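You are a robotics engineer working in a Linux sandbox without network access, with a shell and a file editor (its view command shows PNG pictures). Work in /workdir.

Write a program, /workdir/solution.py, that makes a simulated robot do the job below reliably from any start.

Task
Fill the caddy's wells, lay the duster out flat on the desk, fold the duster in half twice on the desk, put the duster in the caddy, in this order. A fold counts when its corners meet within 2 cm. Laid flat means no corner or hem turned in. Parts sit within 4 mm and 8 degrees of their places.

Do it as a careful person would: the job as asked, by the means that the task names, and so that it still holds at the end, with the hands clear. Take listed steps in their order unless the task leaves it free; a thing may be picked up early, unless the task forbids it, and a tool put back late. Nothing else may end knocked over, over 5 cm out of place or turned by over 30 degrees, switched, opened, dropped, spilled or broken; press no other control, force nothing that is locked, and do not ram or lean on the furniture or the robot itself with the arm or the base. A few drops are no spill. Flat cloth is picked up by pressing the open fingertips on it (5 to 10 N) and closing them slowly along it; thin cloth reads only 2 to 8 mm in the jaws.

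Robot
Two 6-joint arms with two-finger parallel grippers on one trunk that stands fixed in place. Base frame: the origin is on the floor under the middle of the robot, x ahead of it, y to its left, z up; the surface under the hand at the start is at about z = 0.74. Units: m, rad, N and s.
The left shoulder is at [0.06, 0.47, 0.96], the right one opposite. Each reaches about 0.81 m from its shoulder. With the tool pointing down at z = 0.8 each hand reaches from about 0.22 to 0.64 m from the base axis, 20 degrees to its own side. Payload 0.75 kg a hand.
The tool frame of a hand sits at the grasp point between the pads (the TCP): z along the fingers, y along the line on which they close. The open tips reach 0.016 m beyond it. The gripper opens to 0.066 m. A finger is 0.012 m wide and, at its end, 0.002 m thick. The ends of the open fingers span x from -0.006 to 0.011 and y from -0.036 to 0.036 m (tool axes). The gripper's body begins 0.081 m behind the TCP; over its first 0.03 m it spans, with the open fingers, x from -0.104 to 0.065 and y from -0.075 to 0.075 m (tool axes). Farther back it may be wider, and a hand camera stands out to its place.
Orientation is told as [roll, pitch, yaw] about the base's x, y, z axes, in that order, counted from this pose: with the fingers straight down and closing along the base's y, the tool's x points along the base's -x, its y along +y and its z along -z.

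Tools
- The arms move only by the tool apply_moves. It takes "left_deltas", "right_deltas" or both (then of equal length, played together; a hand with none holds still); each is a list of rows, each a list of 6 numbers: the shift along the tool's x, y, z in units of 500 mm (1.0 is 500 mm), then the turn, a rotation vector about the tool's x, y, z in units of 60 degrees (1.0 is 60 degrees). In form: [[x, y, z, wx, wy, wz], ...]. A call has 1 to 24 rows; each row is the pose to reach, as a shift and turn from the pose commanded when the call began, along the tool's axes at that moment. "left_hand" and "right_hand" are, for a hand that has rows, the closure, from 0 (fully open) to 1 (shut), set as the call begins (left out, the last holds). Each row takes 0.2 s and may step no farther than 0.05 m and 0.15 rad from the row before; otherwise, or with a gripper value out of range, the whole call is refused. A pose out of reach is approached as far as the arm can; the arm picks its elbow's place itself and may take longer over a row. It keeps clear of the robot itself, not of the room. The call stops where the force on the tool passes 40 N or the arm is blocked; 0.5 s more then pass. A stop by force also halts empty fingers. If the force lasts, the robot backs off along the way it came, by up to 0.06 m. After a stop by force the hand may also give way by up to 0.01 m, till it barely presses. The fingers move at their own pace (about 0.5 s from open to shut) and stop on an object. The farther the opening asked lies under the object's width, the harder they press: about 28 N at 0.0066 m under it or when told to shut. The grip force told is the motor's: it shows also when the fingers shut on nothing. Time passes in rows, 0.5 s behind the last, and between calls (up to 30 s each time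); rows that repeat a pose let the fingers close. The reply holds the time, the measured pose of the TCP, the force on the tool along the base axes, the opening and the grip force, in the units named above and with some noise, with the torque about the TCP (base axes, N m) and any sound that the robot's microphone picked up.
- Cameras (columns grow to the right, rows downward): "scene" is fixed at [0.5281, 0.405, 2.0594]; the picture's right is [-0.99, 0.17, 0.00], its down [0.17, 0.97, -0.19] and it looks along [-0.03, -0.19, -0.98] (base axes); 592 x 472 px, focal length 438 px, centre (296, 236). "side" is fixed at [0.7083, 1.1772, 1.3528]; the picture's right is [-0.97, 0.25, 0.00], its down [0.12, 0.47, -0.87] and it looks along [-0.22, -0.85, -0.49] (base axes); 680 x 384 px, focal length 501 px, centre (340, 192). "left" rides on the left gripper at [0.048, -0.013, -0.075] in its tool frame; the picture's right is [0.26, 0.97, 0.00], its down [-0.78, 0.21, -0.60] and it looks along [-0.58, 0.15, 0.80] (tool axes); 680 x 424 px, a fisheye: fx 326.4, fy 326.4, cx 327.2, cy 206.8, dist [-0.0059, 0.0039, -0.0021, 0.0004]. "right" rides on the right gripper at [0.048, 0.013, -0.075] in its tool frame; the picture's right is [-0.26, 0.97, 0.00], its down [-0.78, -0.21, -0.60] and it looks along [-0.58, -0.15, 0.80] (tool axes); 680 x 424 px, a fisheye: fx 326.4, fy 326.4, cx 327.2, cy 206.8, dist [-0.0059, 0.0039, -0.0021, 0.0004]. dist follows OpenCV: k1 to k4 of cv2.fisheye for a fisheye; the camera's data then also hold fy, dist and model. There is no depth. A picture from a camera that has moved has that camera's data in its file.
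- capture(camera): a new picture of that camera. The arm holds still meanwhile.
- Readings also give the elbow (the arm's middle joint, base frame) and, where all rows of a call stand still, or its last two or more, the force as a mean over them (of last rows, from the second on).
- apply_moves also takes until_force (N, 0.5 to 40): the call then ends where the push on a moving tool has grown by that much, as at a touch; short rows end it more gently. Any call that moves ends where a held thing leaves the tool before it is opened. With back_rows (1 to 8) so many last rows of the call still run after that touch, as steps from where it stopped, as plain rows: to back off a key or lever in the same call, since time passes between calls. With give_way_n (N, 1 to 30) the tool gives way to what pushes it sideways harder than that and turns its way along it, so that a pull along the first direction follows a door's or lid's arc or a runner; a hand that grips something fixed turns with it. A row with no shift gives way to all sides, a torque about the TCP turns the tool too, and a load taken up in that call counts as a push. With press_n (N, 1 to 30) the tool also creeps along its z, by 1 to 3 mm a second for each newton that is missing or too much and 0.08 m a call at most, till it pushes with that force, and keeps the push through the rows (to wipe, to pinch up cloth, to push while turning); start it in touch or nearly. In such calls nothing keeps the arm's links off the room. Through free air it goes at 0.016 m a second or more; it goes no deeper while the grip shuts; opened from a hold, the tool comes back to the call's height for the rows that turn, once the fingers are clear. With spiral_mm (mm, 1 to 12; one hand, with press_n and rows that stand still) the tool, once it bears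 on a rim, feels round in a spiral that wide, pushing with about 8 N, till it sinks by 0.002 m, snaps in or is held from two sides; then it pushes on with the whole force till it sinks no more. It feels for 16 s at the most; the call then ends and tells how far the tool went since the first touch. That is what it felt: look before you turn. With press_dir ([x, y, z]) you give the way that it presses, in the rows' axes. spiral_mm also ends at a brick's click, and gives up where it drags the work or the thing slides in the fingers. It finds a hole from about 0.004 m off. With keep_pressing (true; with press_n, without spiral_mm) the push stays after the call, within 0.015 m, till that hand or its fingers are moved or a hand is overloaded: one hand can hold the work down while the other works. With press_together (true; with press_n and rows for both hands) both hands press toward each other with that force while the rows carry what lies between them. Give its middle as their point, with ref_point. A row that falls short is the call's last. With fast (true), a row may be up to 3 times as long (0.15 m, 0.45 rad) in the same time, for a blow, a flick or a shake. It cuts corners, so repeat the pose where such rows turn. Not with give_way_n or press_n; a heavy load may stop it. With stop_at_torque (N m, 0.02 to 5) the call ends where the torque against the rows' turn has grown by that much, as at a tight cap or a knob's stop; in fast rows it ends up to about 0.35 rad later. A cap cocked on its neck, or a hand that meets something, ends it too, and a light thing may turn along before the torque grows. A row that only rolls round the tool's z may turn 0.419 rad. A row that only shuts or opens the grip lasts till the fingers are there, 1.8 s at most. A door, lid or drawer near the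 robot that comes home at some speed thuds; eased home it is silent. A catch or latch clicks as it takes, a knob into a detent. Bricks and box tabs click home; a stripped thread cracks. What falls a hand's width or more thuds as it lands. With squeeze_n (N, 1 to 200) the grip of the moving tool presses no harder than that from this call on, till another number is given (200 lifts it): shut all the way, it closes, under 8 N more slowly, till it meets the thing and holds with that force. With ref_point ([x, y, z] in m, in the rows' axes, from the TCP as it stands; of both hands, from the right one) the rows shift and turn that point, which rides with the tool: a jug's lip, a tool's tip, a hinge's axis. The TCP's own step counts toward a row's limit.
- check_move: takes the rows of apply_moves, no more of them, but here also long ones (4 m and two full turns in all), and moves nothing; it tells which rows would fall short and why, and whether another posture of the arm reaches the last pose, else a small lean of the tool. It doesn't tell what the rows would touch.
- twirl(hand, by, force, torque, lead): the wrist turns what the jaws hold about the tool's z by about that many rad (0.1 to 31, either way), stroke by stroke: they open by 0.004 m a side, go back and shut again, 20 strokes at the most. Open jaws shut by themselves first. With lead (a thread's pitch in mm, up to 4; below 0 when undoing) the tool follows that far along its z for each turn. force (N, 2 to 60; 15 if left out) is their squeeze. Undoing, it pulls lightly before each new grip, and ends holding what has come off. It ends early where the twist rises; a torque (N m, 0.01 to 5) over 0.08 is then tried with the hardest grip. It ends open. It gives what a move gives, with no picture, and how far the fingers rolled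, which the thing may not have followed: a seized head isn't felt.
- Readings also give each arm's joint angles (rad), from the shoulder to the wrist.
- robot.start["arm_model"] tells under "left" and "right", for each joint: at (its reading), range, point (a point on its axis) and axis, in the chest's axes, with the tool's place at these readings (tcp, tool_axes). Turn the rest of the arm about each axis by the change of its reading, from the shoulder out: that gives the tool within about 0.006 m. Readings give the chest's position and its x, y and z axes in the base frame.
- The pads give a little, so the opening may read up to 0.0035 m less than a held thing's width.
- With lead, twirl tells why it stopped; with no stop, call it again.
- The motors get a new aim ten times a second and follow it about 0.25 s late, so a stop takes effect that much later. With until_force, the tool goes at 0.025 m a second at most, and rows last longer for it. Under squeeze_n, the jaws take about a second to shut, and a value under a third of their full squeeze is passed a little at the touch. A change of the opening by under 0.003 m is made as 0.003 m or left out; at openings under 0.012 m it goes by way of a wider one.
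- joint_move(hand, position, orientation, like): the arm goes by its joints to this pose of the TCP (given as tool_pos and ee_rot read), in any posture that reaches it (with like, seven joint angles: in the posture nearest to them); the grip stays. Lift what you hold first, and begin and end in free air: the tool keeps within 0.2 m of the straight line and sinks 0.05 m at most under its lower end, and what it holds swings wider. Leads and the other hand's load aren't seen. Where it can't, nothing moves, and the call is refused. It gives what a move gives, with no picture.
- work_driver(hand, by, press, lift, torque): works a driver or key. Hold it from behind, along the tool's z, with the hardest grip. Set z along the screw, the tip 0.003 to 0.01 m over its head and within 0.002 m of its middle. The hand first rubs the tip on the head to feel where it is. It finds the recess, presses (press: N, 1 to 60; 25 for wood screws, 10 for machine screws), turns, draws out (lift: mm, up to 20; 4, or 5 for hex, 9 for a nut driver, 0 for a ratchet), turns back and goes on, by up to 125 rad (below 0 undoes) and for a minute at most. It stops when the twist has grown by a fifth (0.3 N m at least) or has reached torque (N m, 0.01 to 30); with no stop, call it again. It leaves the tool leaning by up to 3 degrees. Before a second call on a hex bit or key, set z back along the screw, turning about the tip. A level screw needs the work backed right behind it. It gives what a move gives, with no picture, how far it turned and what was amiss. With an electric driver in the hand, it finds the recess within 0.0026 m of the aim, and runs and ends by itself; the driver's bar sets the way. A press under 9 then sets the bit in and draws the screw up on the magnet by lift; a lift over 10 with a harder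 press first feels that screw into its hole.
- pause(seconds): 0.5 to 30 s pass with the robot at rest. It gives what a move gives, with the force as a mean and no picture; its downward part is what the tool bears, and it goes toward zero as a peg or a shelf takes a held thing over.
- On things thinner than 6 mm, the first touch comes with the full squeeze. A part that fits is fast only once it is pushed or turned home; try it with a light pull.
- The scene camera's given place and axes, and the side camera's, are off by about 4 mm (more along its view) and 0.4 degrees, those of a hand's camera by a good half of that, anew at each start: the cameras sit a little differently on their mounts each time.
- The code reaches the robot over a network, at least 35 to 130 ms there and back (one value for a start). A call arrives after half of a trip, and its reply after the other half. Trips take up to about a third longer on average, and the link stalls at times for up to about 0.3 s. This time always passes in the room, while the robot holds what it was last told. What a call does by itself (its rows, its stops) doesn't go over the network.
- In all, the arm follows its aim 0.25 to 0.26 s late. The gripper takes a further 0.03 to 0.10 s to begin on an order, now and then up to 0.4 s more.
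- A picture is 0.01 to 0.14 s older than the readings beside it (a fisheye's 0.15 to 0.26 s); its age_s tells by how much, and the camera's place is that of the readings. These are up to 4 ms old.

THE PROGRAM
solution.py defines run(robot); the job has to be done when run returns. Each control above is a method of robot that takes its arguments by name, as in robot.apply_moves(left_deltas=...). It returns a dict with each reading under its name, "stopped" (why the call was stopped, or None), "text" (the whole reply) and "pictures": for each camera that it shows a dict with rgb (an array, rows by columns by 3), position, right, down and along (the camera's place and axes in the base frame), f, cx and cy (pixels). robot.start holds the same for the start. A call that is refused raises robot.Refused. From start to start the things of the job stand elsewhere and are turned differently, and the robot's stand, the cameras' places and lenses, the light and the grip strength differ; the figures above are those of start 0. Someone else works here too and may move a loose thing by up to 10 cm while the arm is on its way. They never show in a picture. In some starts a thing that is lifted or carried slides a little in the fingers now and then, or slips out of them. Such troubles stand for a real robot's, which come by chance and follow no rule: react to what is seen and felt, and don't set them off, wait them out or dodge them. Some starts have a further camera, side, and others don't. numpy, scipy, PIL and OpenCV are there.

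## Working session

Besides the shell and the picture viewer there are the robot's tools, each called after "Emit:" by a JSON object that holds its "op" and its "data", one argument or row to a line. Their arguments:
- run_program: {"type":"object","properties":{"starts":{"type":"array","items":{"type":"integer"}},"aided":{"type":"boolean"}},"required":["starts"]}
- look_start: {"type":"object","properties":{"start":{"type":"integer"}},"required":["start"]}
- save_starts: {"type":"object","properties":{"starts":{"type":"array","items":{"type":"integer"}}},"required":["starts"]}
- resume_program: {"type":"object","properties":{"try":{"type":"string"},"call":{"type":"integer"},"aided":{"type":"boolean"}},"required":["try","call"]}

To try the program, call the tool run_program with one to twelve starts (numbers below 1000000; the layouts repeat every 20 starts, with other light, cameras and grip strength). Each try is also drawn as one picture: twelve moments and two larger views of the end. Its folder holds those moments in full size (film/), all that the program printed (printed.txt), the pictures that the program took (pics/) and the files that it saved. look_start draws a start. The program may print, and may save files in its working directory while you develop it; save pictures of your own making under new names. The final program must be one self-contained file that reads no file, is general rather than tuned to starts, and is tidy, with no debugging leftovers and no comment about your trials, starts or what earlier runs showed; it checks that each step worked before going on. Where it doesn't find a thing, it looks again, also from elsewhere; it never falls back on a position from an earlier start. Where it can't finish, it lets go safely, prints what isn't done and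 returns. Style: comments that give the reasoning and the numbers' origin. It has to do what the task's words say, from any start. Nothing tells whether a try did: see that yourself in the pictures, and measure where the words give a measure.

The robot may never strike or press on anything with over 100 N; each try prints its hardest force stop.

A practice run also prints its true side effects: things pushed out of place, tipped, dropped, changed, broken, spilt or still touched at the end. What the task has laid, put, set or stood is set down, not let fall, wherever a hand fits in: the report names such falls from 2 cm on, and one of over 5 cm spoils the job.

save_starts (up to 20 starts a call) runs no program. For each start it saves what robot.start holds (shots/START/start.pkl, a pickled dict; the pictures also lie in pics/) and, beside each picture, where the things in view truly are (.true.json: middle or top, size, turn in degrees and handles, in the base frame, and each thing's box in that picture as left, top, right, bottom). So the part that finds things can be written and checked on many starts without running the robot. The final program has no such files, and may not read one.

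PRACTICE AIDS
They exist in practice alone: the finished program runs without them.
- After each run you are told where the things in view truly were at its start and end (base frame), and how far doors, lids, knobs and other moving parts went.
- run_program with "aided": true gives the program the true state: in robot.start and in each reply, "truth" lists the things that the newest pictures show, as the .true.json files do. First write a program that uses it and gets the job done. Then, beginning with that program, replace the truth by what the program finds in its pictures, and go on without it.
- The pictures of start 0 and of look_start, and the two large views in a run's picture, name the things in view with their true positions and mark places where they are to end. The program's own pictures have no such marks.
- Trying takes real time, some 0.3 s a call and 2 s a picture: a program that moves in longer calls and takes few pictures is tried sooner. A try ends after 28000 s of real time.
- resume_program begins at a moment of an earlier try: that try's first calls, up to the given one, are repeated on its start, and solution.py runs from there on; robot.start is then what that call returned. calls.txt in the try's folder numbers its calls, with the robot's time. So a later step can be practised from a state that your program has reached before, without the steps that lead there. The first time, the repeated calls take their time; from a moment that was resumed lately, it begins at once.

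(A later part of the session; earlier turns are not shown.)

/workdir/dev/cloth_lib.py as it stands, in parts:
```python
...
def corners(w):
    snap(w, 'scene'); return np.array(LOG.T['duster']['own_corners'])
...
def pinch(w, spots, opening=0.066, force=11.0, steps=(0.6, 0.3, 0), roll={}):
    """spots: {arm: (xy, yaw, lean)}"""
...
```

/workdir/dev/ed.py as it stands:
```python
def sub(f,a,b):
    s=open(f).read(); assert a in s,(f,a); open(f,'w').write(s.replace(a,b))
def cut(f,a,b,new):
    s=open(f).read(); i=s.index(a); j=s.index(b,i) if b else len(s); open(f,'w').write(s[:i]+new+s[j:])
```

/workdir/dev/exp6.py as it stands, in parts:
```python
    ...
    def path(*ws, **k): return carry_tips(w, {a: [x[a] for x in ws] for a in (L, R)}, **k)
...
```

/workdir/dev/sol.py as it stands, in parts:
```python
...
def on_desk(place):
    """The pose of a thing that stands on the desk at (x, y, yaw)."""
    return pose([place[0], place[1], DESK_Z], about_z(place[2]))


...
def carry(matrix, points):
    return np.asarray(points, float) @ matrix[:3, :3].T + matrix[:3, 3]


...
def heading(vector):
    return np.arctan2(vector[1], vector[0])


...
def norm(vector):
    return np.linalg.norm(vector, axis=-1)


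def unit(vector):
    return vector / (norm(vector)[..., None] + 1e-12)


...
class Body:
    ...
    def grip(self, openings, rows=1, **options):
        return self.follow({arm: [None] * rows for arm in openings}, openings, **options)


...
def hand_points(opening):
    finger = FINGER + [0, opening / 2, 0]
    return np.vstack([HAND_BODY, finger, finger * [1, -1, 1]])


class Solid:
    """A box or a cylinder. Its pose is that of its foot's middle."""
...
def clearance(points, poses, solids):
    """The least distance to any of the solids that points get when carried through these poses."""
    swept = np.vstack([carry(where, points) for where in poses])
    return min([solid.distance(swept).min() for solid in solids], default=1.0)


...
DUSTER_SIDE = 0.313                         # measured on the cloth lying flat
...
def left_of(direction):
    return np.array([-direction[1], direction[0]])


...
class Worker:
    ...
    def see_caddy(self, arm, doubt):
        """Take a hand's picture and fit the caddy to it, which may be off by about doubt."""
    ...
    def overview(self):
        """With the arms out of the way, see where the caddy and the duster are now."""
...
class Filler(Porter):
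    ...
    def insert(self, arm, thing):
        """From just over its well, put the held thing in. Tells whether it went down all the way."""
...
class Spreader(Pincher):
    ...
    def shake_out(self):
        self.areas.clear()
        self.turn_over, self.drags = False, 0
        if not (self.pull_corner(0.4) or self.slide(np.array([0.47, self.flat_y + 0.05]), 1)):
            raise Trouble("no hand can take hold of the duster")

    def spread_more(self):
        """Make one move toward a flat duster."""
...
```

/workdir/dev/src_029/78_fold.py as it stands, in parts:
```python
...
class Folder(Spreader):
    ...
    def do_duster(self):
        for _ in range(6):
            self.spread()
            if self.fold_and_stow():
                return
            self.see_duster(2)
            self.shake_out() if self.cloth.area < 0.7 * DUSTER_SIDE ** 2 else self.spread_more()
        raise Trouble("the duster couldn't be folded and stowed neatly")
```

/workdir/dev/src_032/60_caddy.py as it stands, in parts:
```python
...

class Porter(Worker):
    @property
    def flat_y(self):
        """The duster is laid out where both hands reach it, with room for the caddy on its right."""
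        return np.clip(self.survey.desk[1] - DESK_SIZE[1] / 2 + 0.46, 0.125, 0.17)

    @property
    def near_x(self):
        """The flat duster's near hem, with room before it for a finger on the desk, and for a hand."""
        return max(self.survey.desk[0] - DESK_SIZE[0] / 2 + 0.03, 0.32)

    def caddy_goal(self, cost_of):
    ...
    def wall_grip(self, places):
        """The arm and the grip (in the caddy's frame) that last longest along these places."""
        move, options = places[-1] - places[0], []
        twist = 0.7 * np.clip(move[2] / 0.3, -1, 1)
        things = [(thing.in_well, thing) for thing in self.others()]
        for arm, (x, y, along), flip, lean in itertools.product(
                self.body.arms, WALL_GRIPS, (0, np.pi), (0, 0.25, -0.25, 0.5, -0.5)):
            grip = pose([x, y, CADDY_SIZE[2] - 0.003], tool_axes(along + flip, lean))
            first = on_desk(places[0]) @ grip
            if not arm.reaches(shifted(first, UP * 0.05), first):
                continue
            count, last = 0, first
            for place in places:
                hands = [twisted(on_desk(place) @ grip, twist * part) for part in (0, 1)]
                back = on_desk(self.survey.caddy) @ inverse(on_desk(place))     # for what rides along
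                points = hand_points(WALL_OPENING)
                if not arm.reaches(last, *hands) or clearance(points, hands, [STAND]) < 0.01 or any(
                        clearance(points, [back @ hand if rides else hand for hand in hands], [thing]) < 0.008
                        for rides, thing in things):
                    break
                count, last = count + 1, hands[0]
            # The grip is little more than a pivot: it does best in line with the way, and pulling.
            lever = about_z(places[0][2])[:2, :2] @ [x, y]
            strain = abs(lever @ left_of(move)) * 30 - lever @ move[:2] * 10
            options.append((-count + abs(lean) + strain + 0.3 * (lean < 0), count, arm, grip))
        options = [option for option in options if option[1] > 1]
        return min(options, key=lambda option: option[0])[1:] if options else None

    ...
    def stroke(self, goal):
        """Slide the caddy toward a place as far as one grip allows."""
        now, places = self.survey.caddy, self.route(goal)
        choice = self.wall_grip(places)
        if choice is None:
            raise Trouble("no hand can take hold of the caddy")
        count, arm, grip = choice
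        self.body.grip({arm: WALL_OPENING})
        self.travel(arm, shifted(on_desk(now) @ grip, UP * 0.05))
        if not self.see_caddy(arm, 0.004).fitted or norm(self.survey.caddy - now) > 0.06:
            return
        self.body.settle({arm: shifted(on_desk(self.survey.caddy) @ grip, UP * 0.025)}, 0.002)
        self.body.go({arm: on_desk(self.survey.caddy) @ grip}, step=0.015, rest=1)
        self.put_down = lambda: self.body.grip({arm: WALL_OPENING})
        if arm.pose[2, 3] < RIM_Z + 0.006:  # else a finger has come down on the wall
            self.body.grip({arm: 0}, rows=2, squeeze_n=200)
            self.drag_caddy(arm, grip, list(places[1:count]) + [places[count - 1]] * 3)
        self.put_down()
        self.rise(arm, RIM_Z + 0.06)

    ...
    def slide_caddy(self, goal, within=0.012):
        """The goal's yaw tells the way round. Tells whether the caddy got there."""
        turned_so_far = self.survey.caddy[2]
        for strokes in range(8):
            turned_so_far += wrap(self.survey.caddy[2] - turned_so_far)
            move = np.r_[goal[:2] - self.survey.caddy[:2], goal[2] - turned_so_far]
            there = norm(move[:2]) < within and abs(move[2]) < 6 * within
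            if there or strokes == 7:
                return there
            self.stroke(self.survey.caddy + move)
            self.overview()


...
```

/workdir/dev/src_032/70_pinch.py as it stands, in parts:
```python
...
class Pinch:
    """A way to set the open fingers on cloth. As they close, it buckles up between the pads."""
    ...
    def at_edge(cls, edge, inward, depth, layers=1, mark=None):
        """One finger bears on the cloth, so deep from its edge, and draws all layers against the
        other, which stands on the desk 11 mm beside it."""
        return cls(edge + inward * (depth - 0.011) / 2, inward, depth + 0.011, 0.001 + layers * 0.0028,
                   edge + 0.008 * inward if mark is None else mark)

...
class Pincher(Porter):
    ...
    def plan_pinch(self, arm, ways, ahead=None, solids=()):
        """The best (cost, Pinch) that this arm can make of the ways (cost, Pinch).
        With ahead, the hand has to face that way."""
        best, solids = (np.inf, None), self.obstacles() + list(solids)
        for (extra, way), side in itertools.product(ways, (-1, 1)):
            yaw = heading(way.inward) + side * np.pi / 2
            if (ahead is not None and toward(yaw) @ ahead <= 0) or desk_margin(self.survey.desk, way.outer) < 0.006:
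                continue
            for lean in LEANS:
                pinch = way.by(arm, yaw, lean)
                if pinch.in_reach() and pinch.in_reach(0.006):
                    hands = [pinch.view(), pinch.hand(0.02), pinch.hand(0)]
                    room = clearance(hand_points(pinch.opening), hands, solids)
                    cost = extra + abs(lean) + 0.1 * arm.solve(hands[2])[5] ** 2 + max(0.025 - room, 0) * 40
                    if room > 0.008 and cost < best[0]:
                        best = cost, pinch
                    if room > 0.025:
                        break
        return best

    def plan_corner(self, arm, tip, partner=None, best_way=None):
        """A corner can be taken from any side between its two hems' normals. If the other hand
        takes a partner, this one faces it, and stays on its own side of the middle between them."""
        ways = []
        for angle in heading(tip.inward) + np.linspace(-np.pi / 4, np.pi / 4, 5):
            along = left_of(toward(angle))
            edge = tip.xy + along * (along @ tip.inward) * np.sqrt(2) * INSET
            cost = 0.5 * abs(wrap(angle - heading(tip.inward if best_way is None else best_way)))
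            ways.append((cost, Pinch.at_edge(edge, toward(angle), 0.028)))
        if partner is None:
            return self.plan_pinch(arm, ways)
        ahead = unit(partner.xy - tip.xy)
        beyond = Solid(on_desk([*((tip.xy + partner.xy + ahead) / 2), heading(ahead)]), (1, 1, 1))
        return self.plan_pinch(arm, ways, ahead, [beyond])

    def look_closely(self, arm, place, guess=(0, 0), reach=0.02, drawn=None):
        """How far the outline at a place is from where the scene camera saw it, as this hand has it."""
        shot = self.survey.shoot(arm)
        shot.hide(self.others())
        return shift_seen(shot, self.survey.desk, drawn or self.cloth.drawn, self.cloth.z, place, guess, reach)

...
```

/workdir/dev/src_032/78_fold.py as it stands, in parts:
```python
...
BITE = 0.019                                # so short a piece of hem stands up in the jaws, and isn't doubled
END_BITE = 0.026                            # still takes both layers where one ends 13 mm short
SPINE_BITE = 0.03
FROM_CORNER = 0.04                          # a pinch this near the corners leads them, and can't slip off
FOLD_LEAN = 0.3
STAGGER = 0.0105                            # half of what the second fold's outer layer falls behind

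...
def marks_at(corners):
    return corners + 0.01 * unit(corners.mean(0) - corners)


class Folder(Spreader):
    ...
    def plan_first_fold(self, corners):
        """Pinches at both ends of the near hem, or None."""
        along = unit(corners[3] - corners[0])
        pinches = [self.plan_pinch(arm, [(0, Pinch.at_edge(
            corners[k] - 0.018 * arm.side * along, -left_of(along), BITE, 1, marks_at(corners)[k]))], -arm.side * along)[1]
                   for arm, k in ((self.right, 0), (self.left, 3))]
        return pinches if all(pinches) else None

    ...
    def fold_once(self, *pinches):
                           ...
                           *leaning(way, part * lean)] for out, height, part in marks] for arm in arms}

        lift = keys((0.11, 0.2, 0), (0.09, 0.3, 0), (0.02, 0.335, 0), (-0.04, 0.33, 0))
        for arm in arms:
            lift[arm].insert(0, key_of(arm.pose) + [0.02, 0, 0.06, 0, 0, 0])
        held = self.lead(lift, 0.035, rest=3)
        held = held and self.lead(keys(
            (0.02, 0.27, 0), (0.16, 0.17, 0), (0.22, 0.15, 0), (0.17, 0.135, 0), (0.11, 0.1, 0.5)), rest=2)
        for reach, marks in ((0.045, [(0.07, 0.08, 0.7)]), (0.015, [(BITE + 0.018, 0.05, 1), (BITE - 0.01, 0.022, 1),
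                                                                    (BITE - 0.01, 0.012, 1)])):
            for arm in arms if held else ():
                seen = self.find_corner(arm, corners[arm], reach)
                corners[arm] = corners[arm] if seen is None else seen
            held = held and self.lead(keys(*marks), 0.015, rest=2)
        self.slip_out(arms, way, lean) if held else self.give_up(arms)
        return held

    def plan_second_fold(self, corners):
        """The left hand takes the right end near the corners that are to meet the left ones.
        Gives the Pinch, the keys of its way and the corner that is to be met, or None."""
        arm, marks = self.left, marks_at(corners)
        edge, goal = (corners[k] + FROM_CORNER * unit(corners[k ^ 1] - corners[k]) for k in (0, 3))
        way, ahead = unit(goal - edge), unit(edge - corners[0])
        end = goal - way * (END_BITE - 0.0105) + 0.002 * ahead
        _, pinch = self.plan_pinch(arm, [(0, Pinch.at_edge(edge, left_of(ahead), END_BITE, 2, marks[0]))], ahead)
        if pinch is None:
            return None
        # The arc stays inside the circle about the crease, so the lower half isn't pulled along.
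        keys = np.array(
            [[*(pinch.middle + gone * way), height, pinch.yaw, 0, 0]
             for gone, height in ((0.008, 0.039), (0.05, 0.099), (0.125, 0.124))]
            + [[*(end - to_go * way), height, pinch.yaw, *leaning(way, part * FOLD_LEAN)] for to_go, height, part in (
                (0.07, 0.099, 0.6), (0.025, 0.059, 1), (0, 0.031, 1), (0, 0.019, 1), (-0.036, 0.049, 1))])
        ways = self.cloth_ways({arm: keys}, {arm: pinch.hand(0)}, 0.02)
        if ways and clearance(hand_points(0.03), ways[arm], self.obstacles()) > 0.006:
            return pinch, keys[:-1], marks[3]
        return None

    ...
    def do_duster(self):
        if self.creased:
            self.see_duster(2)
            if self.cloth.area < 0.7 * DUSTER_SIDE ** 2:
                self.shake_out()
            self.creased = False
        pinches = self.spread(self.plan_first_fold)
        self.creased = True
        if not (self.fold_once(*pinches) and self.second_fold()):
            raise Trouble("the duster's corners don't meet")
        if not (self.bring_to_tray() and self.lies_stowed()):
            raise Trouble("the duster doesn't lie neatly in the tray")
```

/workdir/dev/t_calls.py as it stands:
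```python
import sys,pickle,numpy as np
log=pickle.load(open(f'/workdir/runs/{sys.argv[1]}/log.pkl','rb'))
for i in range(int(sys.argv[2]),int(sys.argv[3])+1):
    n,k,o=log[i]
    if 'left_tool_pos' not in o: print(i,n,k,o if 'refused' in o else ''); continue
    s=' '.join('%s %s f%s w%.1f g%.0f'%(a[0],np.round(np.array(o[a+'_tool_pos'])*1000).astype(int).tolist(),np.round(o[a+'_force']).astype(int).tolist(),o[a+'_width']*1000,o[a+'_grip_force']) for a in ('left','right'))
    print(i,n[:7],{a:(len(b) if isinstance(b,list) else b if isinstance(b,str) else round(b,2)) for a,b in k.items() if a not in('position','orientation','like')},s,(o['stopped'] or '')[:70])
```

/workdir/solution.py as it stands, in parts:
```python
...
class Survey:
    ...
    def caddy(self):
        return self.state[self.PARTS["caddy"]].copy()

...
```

View /tmp/m.png

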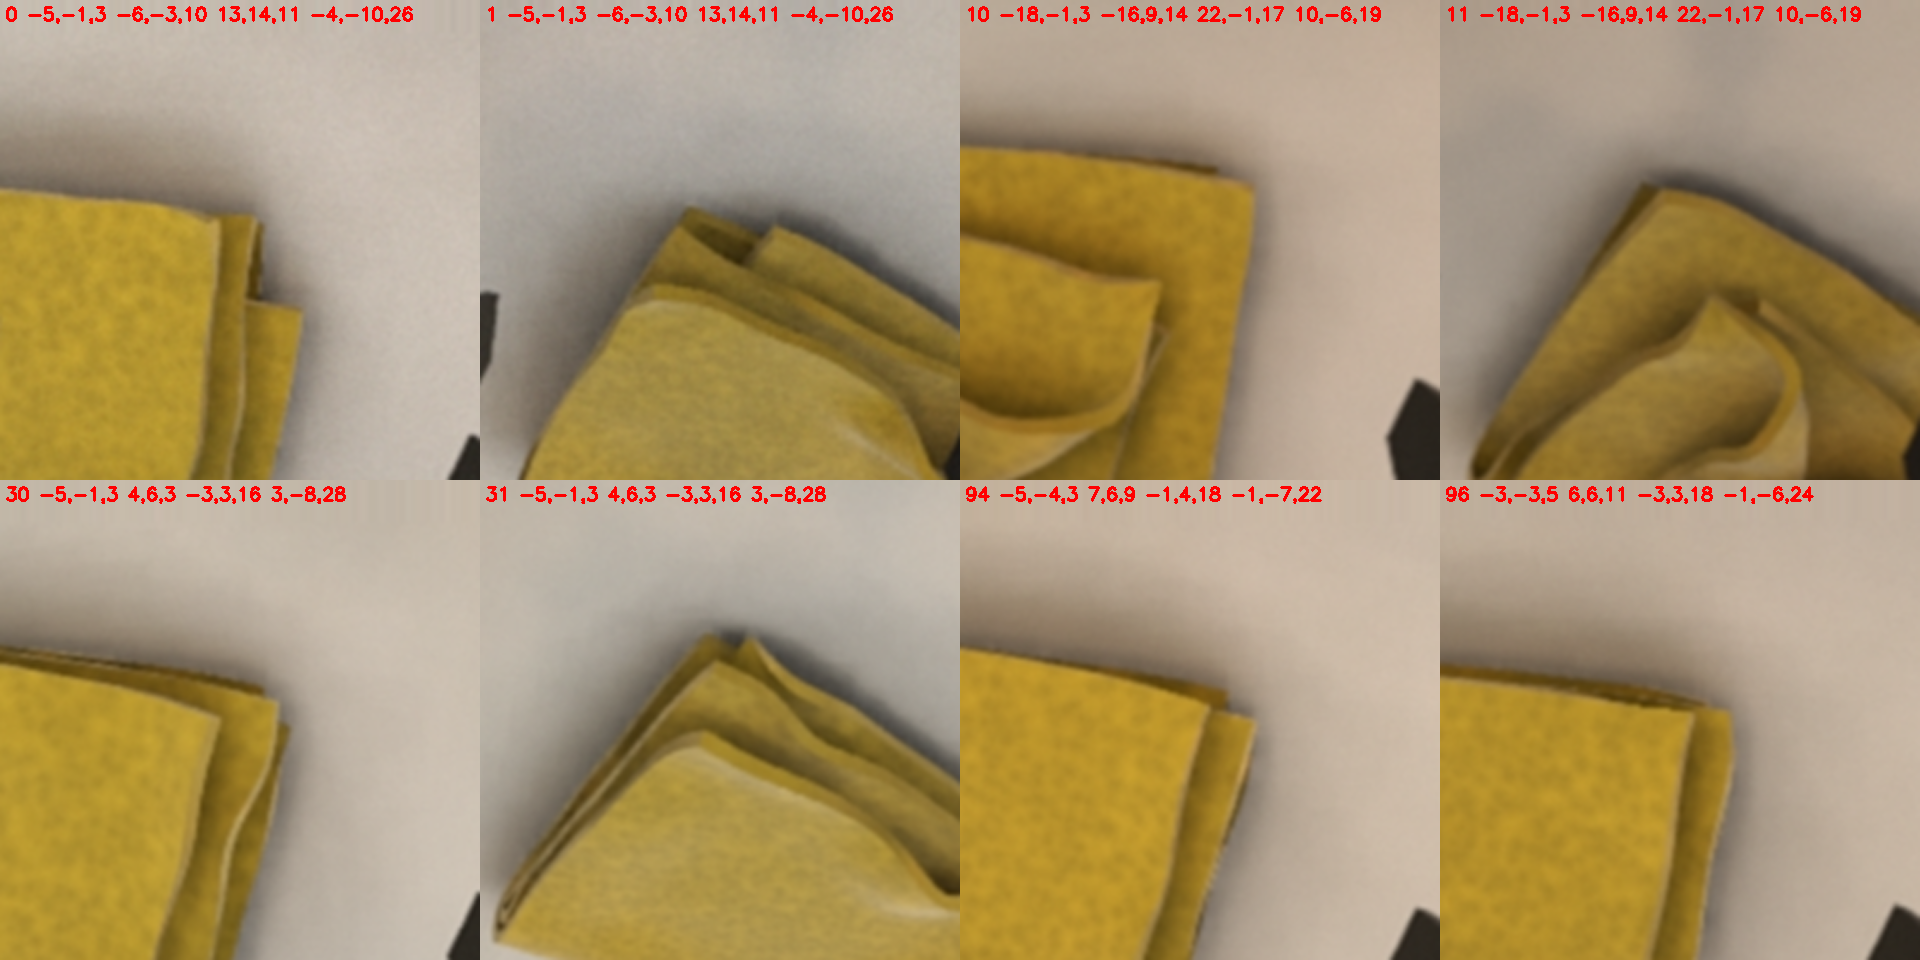

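```bash
cd /workdir; cat > dev/t_chain.py <<'EOF'
import sys,glob,pickle,re,os,numpy as np
np.set_printoptions(precision=0,suppress=True,linewidth=200)
out=[]
for run in sorted(glob.glob('/workdir/runs/%s*'%sys.argv[1])):
    lines=open(run+'/printed.txt').read().splitlines(); log=pickle.load(open(run+'/log.pkl','rb')); seq=[];T={}
    for i,(n,k,o) in enumerate(log):
        for t in o.get('truth',[]): T[t['name']+('_top' if 'top' in t else '')]=t
        if n=='capture' and k['camera']=='scene': seq.append((i,np.array(T['duster']['own_corners'])))
    for l in lines:
        if ' F2 ' in l and 'VAR' in l:
            c=int(re.findall(r' P(\d+)',l)[0]); s=[x for x in seq if x[0]<c]; a=s[-1][1]; b=[x for x in s if np.ptp(x[1][:,1])>.2][-1][1]
            o=np.argsort(-b[:,1]); L=o[:2][np.argsort(b[o[:2],2])]; R=o[2:][np.argsort(-b[o[2:],2])]
            out.append(np.r_[((a-b)[L]*1000).ravel(),b[L,2]*1000-740,b[R,2]*1000-740,a[R,2]*1000-740,((a[R[0]]-a[R[1]])[:2]-(b[R[0]]-b[R[1]])[:2]*[1,-1])*1000])
out=np.array(out); print(out); print(out.mean(0).round(1).tolist(),out.std(0).round(1).tolist())
EOF
python3 dev/t_chain.py 032 | tail -32
```

```text
[[ -6.  -7.   0.  -6.  -5.  -1.   3.  10.  10.   5.  18.  22.   3.  23.]
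 [ -9. -15.   0.  -9. -13.  -1.   5.  12.   9.   5.  18.  24.   2.  20.]
 [ -5.  -9.  -1.  -6.  -9.  -3.   5.  13.  11.   3.  16.  23.   1.  21.]
 [ -5. -21.   0.  -6. -21.  -1.   3.  11.   6.   5.  24.  23.   5.  26.]
 [ -3. -11.   0.  -3. -11.  -2.   3.  10.  15.   3.  11.  32.   3.  26.]
 [ -2. -18.   0.  -3. -19.  -4.   3.  14.  12.   3.  14.  24.   0.  22.]
 [ -1. -14.   0.  -3. -15.  -4.   3.  13.  13.   3.  14.  31.   5.  23.]
 [ -6. -20.  -3.  -4. -19.  -2.   8.  12.  15.   3.  10.  21.   2.  19.]
 [ -6. -18.  -1.  -6. -17.  -1.   7.  14.   9.   4.  15.  22.   2.  17.]
 [ -6. -12.   0.  -7. -11.  -1.   6.  11.  13.   6.  12.  20.   0.  24.]
 [ -4. -13.   0.  -5. -13.  -1.   4.  10.   8.   4.  22.  20.   2.  30.]
 [ -5. -23.   0.  -5. -22.  -4.   3.  12.  15.   3.  10.  26.   2.  21.]
 [ -8. -22.   0.  -8. -21.  -5.   3.  15.  13.   3.  14.  27.   4.  17.]
 [ -3. -11.  -1.  -3. -12.   0.   4.  10.   9.   4.  18.  23.   0.  20.]
 [ -9. -29.  -1. -10. -29.  -1.   4.  10.  13.   4.  18.  27.   0.  17.]
 [ -8. -19.   0.  -9. -18.  -5.   3.  11.  13.   3.  16.  29.   2.  20.]
 [ -9. -12.   0.  -9. -11.  -2.   5.  11.  12.   3.  13.  28.   5.  27.]
 [ -7. -18.   0.  -8. -17.  -1.   3.  10.  11.   3.  13.  25.  -2.  23.]
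 [ -4.  -9.   0.  -5. -10.  -8.   3.  11.  13.   3.  13.  31.   6.  26.]
 [-10. -23.  -2.  -8. -26.   0.   5.   7.  14.   3.   8.  28.  11.  22.]
 [ -5. -14.  -1.  -6. -13.  -2.   4.  11.  15.   4.  14.  29.  -2.  24.]
 [ -4.  -7.   0.  -5.  -8.  -5.   3.  14.  13.   3.  13.  31.   4.  29.]
 [ -4. -15.   0.  -4. -15.  -4.   3.  13.  17.   5.  14.  26.   0.  24.]
 [  1.  -5.   0.   0.  -6.  -4.   3.  15.  13.   3.  17.  27.   8.  26.]
 [ -6.  -9.   0.  -6.  -9.   0.   3.  10.  13.   5.  18.  26.   3.  26.]
 [ -6. -18.   0.  -8. -18.  -4.   3.  13.  13.   3.  13.  21.   1.  23.]
 [ -8. -21.  -1.  -9. -19.   0.   5.   8.  15.   6.  12.  24.  -4.  25.]
 [-11. -12.   0. -12. -10.  -4.   3.  13.  11.   5.  16.  24.  -1.  25.]
 [ -7. -12.  -1.  -8. -11.  -5.   4.  15.   8.   3.  19.  28.  -2.  26.]]
[-5.7, -15.1, -0.4, -6.2, -14.8, -2.6, 3.9, 11.7, 12.1, 3.8, 14.9, 25.6, 2.1, 23.2] [2.7, 5.7, 0.7, 2.6, 5.7, 2.0, 1.3, 2.0, 2.5, 1.0, 3.5, 3.4, 3.1, 3.4]
```

```bash
cd /workdir; cat > dev/t_chain2.py <<'EOF'
import sys,glob,pickle,re,os,numpy as np
np.set_printoptions(precision=0,suppress=True,linewidth=200)
out=[];pics=[]
for run in sorted(glob.glob('/workdir/runs/%s*'%sys.argv[1])):
    lines=open(run+'/printed.txt').read().splitlines(); log=pickle.load(open(run+'/log.pkl','rb')); seq=[];T={}
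    for i,(n,k,o) in enumerate(log):
        for t in o.get('truth',[]): T[t['name']+('_top' if 'top' in t else '')]=t
        if n=='capture' and k['camera']!='side': seq.append((i,np.array(T['duster']['own_corners']),k['camera']))
    for l in lines:
        if ' F2 ' in l and 'VAR' in l:
            c=int(re.findall(r' P(\d+)',l)[0]); s=[x for x in seq if x[0]<c]; a=s[-1][1]; b=[x for x in s if np.ptp(x[1][:,1])>.2][-1][1]; m=[x for x in s if x[2]=='left'][-1]
            o=np.argsort(-b[:,1]); L=o[:2][np.argsort(b[o[:2],2])]; R=o[2:][np.argsort(-b[o[2:],2])]
            tcp=np.array(log[m[0]-1][2]['left_tool_pos']); j=next(j for j in range(m[0],c) if log[j][1].get('left_hand') is not None); t2=np.array(log[j-1][2]['left_tool_pos'])
            out.append(np.r_[((a-m[1])[L[0],:2]*1000),((m[1][R]-tcp)*1000).ravel(),((a[R]-t2)[:,:2]*1000).ravel(),(a[L[0]]-t2)[:2]*1000]); pics.append('%s:%d'%(os.path.basename(run),m[0]))
out=np.array(out); print(out); print(out.mean(0).round(1).tolist(),out.std(0).round(1).tolist()); print(*pics)
EOF
python3 dev/t_chain2.py 032 | tail -32
```

```text
[[ -2.   5. -41.  -4.  -5. -37.  -9.  -8. -44.  16. -44.   5. -48.   8.]
 [ -4.   3. -43.  -1.  -2. -38.  -9.   0. -48.  11. -46.   2. -48.   5.]
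 [ -1.   7. -45.  10.  -6. -35.  -9.  -6. -49.  12. -43.   3. -45.   9.]
 [ -1.  -4. -50.  -8. -17. -31.  -9. -12. -52.  -8. -36. -12. -50.  -8.]
 [  0.   5. -44.   5.  -1. -37. -22.  -2. -49.  18. -49.  -0. -46.   7.]
 [  0.  -4. -45.  -1.  -1. -34. -23.  -2. -51.  -2. -46. -12. -49.  -7.]
 [  2.   4. -41.  -0.  -0. -36. -19.  -4. -41.  17. -43.   0. -41.   7.]
 [ -2.  -6. -40.  12. -12. -35.  -3. -10. -44.  -2. -37.  -8. -45.  -6.]
 [ -3.  -2. -41.   4. -13. -35.  -4.  -5. -44.   0. -42.  -5. -45.   0.]
 [ -4.   1. -44.   5.  -8. -37.  -5. -10. -47.   3. -41.  -7. -43.   1.]
 [  1.   8. -44.  -4.  -5. -38.  -7. -11. -41.  14. -41.   1. -43.   9.]
 [  0.  -2. -47.   7.  -4. -39. -12.  -8. -48.  10. -44.  -1. -44.  -1.]
 [  0.  -1. -37.  16. -16. -28.   1.   4. -38.   6. -39.   5. -43.  -1.]
 [  1.   4. -41.   7.  -9. -38.  -3.  -5. -42.  11. -43.   2. -38.  11.]
 [ -2.  -1. -42.  13.  -4. -26.  -6.  -3. -45.  14. -35.   8. -48.   3.]
 [ -4.  -3. -46.   2. -11. -44. -12. -11. -49.   5. -49.  -4. -54.  -3.]
 [ -5.   4. -48.   2.  -7. -40. -21.  -6. -52.   7. -52.  -4. -51.   2.]
 [ -2.   2. -47.  -3.  -1. -38. -19.  -5. -53.   9. -47.  -2. -46.   3.]
 [  1.   6. -42.  14.  -8. -36.  -7.  -8. -43.  16. -41.   2. -50.   2.]
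 [ -6.  -2. -47.  18. -22. -35.  -5.  -3. -46.   6. -46.  -0. -42.   4.]
 [  1.   2. -47.  10.  -5. -35. -20.  -4. -47.  16. -42.   4. -50.   7.]
 [  0.   9. -43.   5.  -4. -36. -25.  -6. -44.  13. -46.  -5. -46.   5.]
 [  1.   2. -49.  -1.  -2. -23. -14.  -5. -50.  10. -31.  -0. -43.  -1.]
 [  5.  13. -35.   6.   5. -41.  -3.   1. -31.  25. -43.   7. -36.  19.]
 [ -1.   7. -40.  -1.   1. -35. -14. -11. -38.  22. -38.   5. -45.  13.]
 [ -2.  -1. -44.   4.  -3. -38. -12.  -3. -47.   3. -43.  -6. -41.  -2.]
 [ -3.  -3. -51.   2.  -3. -36. -17.   1. -57.  14. -49.   2. -56.   5.]
 [ -6.   4. -49.  -3.  -2. -39. -18.  -8. -56.  20. -52.   5. -51.  14.]
 [ -2.   8. -48.  -5.  -2. -37. -21. -12. -53.  23. -46.   7. -59.   7.]]
[-1.3, 2.2, -44.1, 3.8, -5.8, -35.7, -12.0, -5.6, -46.6, 10.7, -43.3, -0.3, -46.5, 3.8] [2.5, 4.6, 3.8, 6.5, 5.8, 4.1, 7.1, 4.0, 5.6, 7.9, 4.8, 5.4, 5.1, 6.2]
032_start340:377 032_start340:659 032_start340:886 032_start341:353 032_start341:597 032_start341:813 032_start342:319 032_start343:472 032_start343:648 032_start343:843 032_start344:336 032_start344:665 032_start345:281 032_start345:472 032_start345:738 032_start347:293 032_start347:497 032_start347:959 032_start348:407 032_start348:589 032_start348:780 032_start349:432 032_start349:666 032_start350:293 032_start350:523 032_start350:775 032_start351:266 032_start351:523 032_start351:804
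```

```bash
cd /workdir; python3 dev/t_calls.py 032_start340 99 113 | cut -c1-30,75-260; python3 - <<'EOF'
import pickle
log=pickle.load(open('runs/032_start340/log.pkl','rb'))
for i in range(95,116):
    for t in log[i][2].get('truth',[]):
        if t['name']=='pot brush': print(i,t['centre'],t['tilt'])
EOF
```

```text
99 capture {'camera': 'scene'}
100 apply_m {'right_deltas': 1, 0, 0] w66.0 g0 r [124, -231, 1082] f[2, 9, 4] w58.9 g0 
101 joint_m {'hand': 'right'} 18, -331, 930] f[0, 0, 6] w58.9 g0 
102 apply_m {'right_deltas': 4[318, -333, 864] f[1, 1, 5] w58.9 g0 
103 capture {'camera': 'right'
104 apply_m {'right_deltas': 5320, -332, 801] f[2, 1, 5] w58.9 g0 
105 apply_m {'right_deltas': 2[320, -333, 801] f[7, 4, -8] w58.9 g0 
106 capture {'camera': 'right'
107 apply_m {'right_deltas': 2 [321, -332, 803] f[9, 3, -7] w58.9 g0 
108 apply_m {'right_deltas': 2[319, -332, 804] f[-2, -1, -9] w58.9 g0 
109 apply_m {'squeeze_n': 200,2, 237, 1081] f[-1, -1, 1] w66.0 g0 r [319, -331, 806] f[3, 1, -1] w30.3 g29 
110 apply_m {'right_deltas': 2 [320, -330, 875] f[-2, -1, 0] w0.0 g22 stopped in row 5 (right hand): the held thing left the tool; the comma
111 apply_m {'right_deltas': 2, -1, -1] w66.0 g0 r [320, -330, 875] f[-2, -2, -1] w44.9 g0 
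112 apply_m {'right_deltas': 2[320, -330, 937] f[1, 1, -7] w44.9 g0 
113 apply_m {'right_deltas': 2[318, -331, 1004] f[0, -1, -6] w44.9 g0 
95 [0.317, -0.331, 0.776] 0
96 [0.317, -0.331, 0.776] 0
97 [0.317, -0.331, 0.776] 0
98 [0.317, -0.331, 0.776] 0
99 [0.317, -0.331, 0.776] 0
100 [0.317, -0.331, 0.776] 0
101 [0.317, -0.331, 0.776] 0
102 [0.317, -0.331, 0.776] 0
103 [0.317, -0.331, 0.776] 0
104 [0.317, -0.331, 0.776] 0
105 [0.317, -0.331, 0.776] 0
106 [0.317, -0.331, 0.776] 0
107 [0.317, -0.331, 0.776] 0
108 [0.317, -0.331, 0.776] 0
109 [0.318, -0.33, 0.777] 0
110 [0.289, -0.258, 0.764] 96
111 [0.289, -0.257, 0.764] 97
112 [0.289, -0.257, 0.764] 97
113 [0.289, -0.257, 0.764] 97
114 [0.289, -0.257, 0.764] 97
115 [0.289, -0.257, 0.764] 97
```

```bash
cd /workdir; cat > /tmp/e2.py <<'EOF'
import sys; sys.path.insert(0,'dev')
from ed import *
f='src/78_fold.py'
sub(f,'SPINE_BITE = 0.03\n','SPINE_BITE = 0.045                          # reaches the inner layers, which lie 20 mm inside the spine\n')
sub(f,'STAGGER = 0.0105                            # half of what the second fold\'s outer layer falls behind','STAGGER = 0.0085')
sub(f,'''(BITE - 0.01, 0.022, 1),
                                                                    (BITE - 0.01, 0.012, 1)''','''(BITE - 0.011, 0.022, 1),
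                                                                    (BITE - 0.011, 0.012, 1)''')
sub(f,'end = goal - way * (END_BITE - 0.0105) + 0.002 * ahead','end = goal - way * (END_BITE - 0.0125) + 0.0035 * ahead')
sub(f,'''        along = unit(corners[3] - corners[0])
        pinches = [self.plan_pinch(arm, [(0, Pinch.at_edge(
            corners[k] - 0.018 * arm.side * along, -left_of(along), BITE, 1, marks_at(corners)[k]))], -arm.side * along)[1]
                   for arm, k in ((self.right, 0), (self.left, 3))]
''','''        along, pinches = unit(corners[3] - corners[0]), []
        for arm, k in ((self.right, 0), (self.left, 3)):
            way = Pinch.at_edge(corners[k] - 0.018 * arm.side * along, -left_of(along), BITE, 1, marks_at(corners)[k])
            pinches.append(self.plan_beside(arm, [(0, way)], corners[k], corners[3 - k])[1])
''')
sub(f,'''            if self.cloth.area < 0.7 * DUSTER_SIDE ** 2:
                self.shake_out()
''','''            self.shake_out() if self.cloth.area < 0.7 * DUSTER_SIDE ** 2 else self.spread_more()
''')
f='src/70_pinch.py'
sub(f,'''                    room = clearance(hand_points(pinch.opening), hands, solids)
''','''                    room = min(clearance(hand_points(opening), hands, solids) for opening in (pinch.opening, 0.01))
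''')
cut(f,'    def plan_corner(self','        ways = []','''    def plan_beside(self, arm, ways, mine, other):
        """When the other hand takes a corner too, this one faces it, and stays on its own side of
        the middle between the two."""
        ahead = unit(other - mine)
        beyond = Solid(on_desk([*((mine + other + ahead) / 2), heading(ahead)]), (1, 1, 1))
        return self.plan_pinch(arm, ways, ahead, [beyond])

    def plan_corner(self, arm, tip, partner=None, best_way=None):
        """A corner can be taken from any side between its two hems' normals."""
''')
cut(f,'        if partner is None:','    def look_closely','''        return self.plan_pinch(arm, ways) if partner is None else self.plan_beside(arm, ways, tip.xy, partner.xy)

''')
f='src/60_caddy.py'
sub(f,'''class Porter(Worker):
''','''class Porter(Worker):
    in_vain = ()                            # where the last grips were, if they didn't shift the caddy

''')
sub(f,'''            options.append((-count + abs(lean) + strain + 0.3 * (lean < 0), count, arm, grip))
''','''            # The inner finger needs 28 mm between the wall and the duster.
            free = norm(self.cloth.points - carry(on_desk(self.survey.caddy), grip[:3, 3])[:2]).min() if self.cloth.found else 1
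            doubt = max(0.028 - free, 0) / 0.005 + 3 * self.in_vain[1:].count((x, y))
            options.append((-count + abs(lean) + strain + doubt + 0.3 * (lean < 0), count, arm, grip))
''')
sub(f,'''        if not self.see_caddy(arm, 0.004).fitted or norm(self.survey.caddy - now) > 0.06:
            return
''','''        # The caddy may have been moved. If the scene camera has denied that once, it is believed.
        sure = self.see_caddy(arm, 0.004).fitted or self.in_vain
        self.in_vain += (tuple(grip[:2, 3]),)
        if not sure or norm(self.survey.caddy - now) > 0.06:
            return
''')
sub(f,'''            self.stroke(self.survey.caddy + move)
            self.overview()
''','''            before = self.survey.caddy
            self.stroke(before + move)
            self.overview()
            if norm((self.survey.caddy - before) * [1, 1, 0.15]) > 0.006:
                self.in_vain = ()
''')
EOF
python3 /tmp/e2.py && python3 dev/build.py && cd dev && sed -i "s/for w.var,sp in .*/for w.var,sp in (('A',(0,-1.)),):/" t_dry5.py && python3 t_dry5.py 2; cat t_plan.py | head -60
```

```text
0 True True True ('A', True)
2 True True True ('A', True)
4 True True True ('A', True)
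6 True True True ('A', True)
8 True True True ('A', True)
10 True True True ('A', True)
12 True True True ('A', True)
14 True True True ('A', True)
16 True True True ('A', True)
18 True True True ('A', True)
from replay import *; import cv2,time; from truth import *
class R: pass
def world(i):
    r=R(); r.start=start(i); r.capture=lambda camera: r.start; r.Refused=Exception
    w=getattr(sol,'Job',sol.Filler)(r); T=truth(i); s=w.survey
    s.reset('caddy',[*T['caddy']['centre'][:2],np.radians(T['caddy']['yaw'])],[1,1,1]); s.reset('desk',[*T['desk_top']['top'][:2],0],[1,1,1])
    for t in w.things: t.pose=sol.on_desk([*T[t.name]['centre'][:2],np.radians(T[t.name]['yaw'])])
    w.cloth=sol.Outline(s.shoot()); return w,T
def slide(w,goal,out):
    s=w.survey; out.append('MOVE%s'%((goal-s.caddy)*[100,100,57.3]).round().astype(int).tolist())
    for k in range(5):
        now=s.caddy; move=goal-now
        if sol.norm(move)<1e-6: break
        places=w.route(goal); c=w.wall_grip(places)
        if c is None: out.append('NOGRIP'); return False
        out.append(c[1].name[0]+str(c[0])); s.reset('caddy',places[c[0]-1],[1,1,1])
    return True
def fill(w,out):
    s=w.survey; limit=.645; placed=False; home=s.caddy
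    for _ in range(12):
        if all(t.in_well for t in w.things): break
        goal=None if placed else w.filling_place(limit)
        if goal is not None:
            placed=True
            if np.any(goal!=s.caddy):
                if not slide(w,goal,out): return
                continue
        m=w.next_move()
        if not m: limit-=.025; placed=False; out.append('TIGHTEN'); continue
        t,p,well=m
        if well: out.append('%s:%s%d/%d'%(t.name[:3],p[0].name[0],np.degrees(np.arccos(-p[1][2,2])),p[2]*1000)); t.in_well=True
        else: out.append('STAGE %s:%s %s'%(t.name[:3],p[0].name[0],p[3][:2,3].round(2))); t.pose=p[3]
    goal=w.caddy_goal(w.hindrance) if w.hindrance(s.caddy[None])[0]>1.5 else s.caddy
    if goal is None: out.append('NOPARK'); return
    if np.any(goal!=s.caddy): slide(w,goal,out)
    tray=sol.carry(sol.on_desk(s.caddy),[*sol.TRAY_MIDDLE,0])[:2]-w.right.shoulder[:2]
    out.append('tray %.2f hind %.1f'%(sol.norm(tray),w.hindrance(s.caddy[None])[0]))
    w.parked=s.caddy.copy(); w.lies_in_tray=lambda: True
    if np.any(home!=s.caddy): slide(w,home,out)
if __name__=='__main__':
  for i in range(20):
    w,T=world(i); out=[]; t0=time.time(); fill(w,out)
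    print(i,*out,'%.0fs'%(time.time()-t0))
```

```bash
cd /workdir; python3 - <<'EOF'
import sys; sys.path.insert(0,'dev')
from ed import *
sub('src/60_caddy.py','''        turned_so_far = self.survey.caddy[2]
''','''        turned_so_far, self.in_vain = self.survey.caddy[2], ()
''')
sub('src/78_fold.py','STAGGER = 0.0085\n','STAGGER = 0.0085                            # the first fold\'s top half is laid so far to the left\n')
EOF
python3 dev/build.py; python3 -m pyflakes solution.py 2>/dev/null | head; cd dev; python3 t_plan.py | cut -c1-200; cd ..; cp -r src dev/src_033
```

```text
0 MOVE[0, -2, -20] r4 pum:r0/25 pot:r0/32 dry:r0/30 pol:r8/38 MOVE[-16, -6, -20] r7 tray 0.49 hind 0.0 MOVE[16, 8, 40] r7 5s
1 MOVE[-2, -14, -70] r9 pum:r0/25 pot:r0/32 dry:r17/30 pol:r8/38 tray 0.44 hind 0.0 MOVE[2, 14, 70] r9 4s
2 MOVE[-4, 0, -60] r8 pum:r0/25 pot:r0/32 dry:r0/30 pol:r8/38 MOVE[-10, -16, -30] r8 tray 0.49 hind 0.0 MOVE[14, 16, 90] r11 6s
3 pot:r0/32 pol:r8/38 STAGE pum:r [ 0.34 -0.03] pum:r0/25 STAGE dry:l [0.34 0.03] dry:r8/55 MOVE[0, -2, -90] r11 tray 0.43 hind 0.0 MOVE[0, 2, 90] r11 12s
4 pum:r0/45 pot:r0/32 dry:r8/55 pol:r0/38 MOVE[-6, 0, 70] r9 tray 0.50 hind 0.0 MOVE[6, 0, -70] r9 5s
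5 MOVE[0, -18, -50] r7 pum:r8/25 pot:r8/32 dry:r8/30 pol:r17/38 tray 0.48 hind 0.0 MOVE[0, 18, 50] r7 3s
6 MOVE[-6, -10, -30] r5 pum:r8/25 pot:r8/32 dry:r17/30 pol:r0/38 tray 0.47 hind 0.0 MOVE[6, 10, 30] r5 4s
7 MOVE[-4, -8, -50] r7 pum:r0/45 pot:r0/32 dry:r0/30 pol:r8/38 MOVE[-14, -6, -20] r7 tray 0.50 hind 0.1 MOVE[18, 14, 70] r9 5s
8 MOVE[-2, -6, -100] r12 pum:r0/25 pot:r0/32 dry:r17/55 pol:r0/38 MOVE[-10, -16, -20] r8 tray 0.50 hind 0.0 MOVE[12, 22, 120] r14 6s
9 MOVE[0, 0, -30] r5 pum:r0/25 pot:r0/32 dry:r0/30 pol:r8/38 MOVE[-14, -8, -10] r7 tray 0.50 hind 0.1 MOVE[14, 8, 40] r7 6s
10 MOVE[-6, -4, 40] r6 pum:r0/25 pot:r0/32 dry:r8/30 pol:r0/38 MOVE[-12, -2, 30] r6 tray 0.51 hind 0.0 MOVE[18, 6, -70] r9 6s
11 pum:r0/25 pot:r0/32 dry:r17/55 pol:r0/38 MOVE[-8, 0, 70] r9 tray 0.50 hind 0.0 MOVE[8, 0, -70] r9 5s
12 MOVE[-8, 0, -60] r8 pum:r0/25 pot:r0/32 dry:r17/55 pol:r8/38 MOVE[-12, -12, -20] r7 tray 0.50 hind 0.1 MOVE[20, 12, 80] r10 5s
13 MOVE[0, 0, 70] r9 pum:r0/25 pot:r0/32 dry:r8/55 pol:r0/38 MOVE[-12, -6, 20] r6 tray 0.52 hind 0.0 MOVE[12, 6, -90] r11 5s
14 MOVE[-4, -2, -70] r9 pum:r0/25 pot:r0/32 dry:r8/30 pol:r8/38 MOVE[-6, -24, -40] r10 tray 0.48 hind 0.0 MOVE[10, 26, 110] r13 6s
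15 MOVE[0, 0, 40] r6 pum:r0/25 pot:r0/32 pol:r0/38 STAGE dry:r [ 0.4 -0. ] dry:r8/30 MOVE[-6, 0, 60] r8 tray 0.51 hind 0.0 MOVE[6, 0, -100] r12 7s
16 MOVE[6, -16, 70] r9 pum:r8/25 pot:r0/32 pol:r0/38 STAGE dry:l [0.34 0.03] dry:r17/55 MOVE[-20, -2, 20] r8 tray 0.48 hind 0.0 MOVE[14, 18, -90] r11 10s
17 MOVE[0, 2, 100] r12 pum:r8/45 pot:r0/32 dry:r17/55 pol:r0/38 MOVE[-16, -2, 30] r7 tray 0.52 hind 0.0 MOVE[16, 0, -130] r14 r2 7s
18 MOVE[-6, -14, 0] l7 pot:r0/32 dry:l8/55 pol:r0/38 STAGE pum:l [0.29 0.06] pum:r0/25 MOVE[-6, -16, -20] r7 tray 0.50 hind 1.7 MOVE[12, 30, 20] r7 r3 l4 7s
19 MOVE[-2, -2, 10] r3 pum:r0/25 pot:r0/32 dry:r17/30 pol:r0/38 MOVE[-12, -10, 10] r7 tray 0.49 hind 0.0 MOVE[14, 12, -20] r8 6s
```

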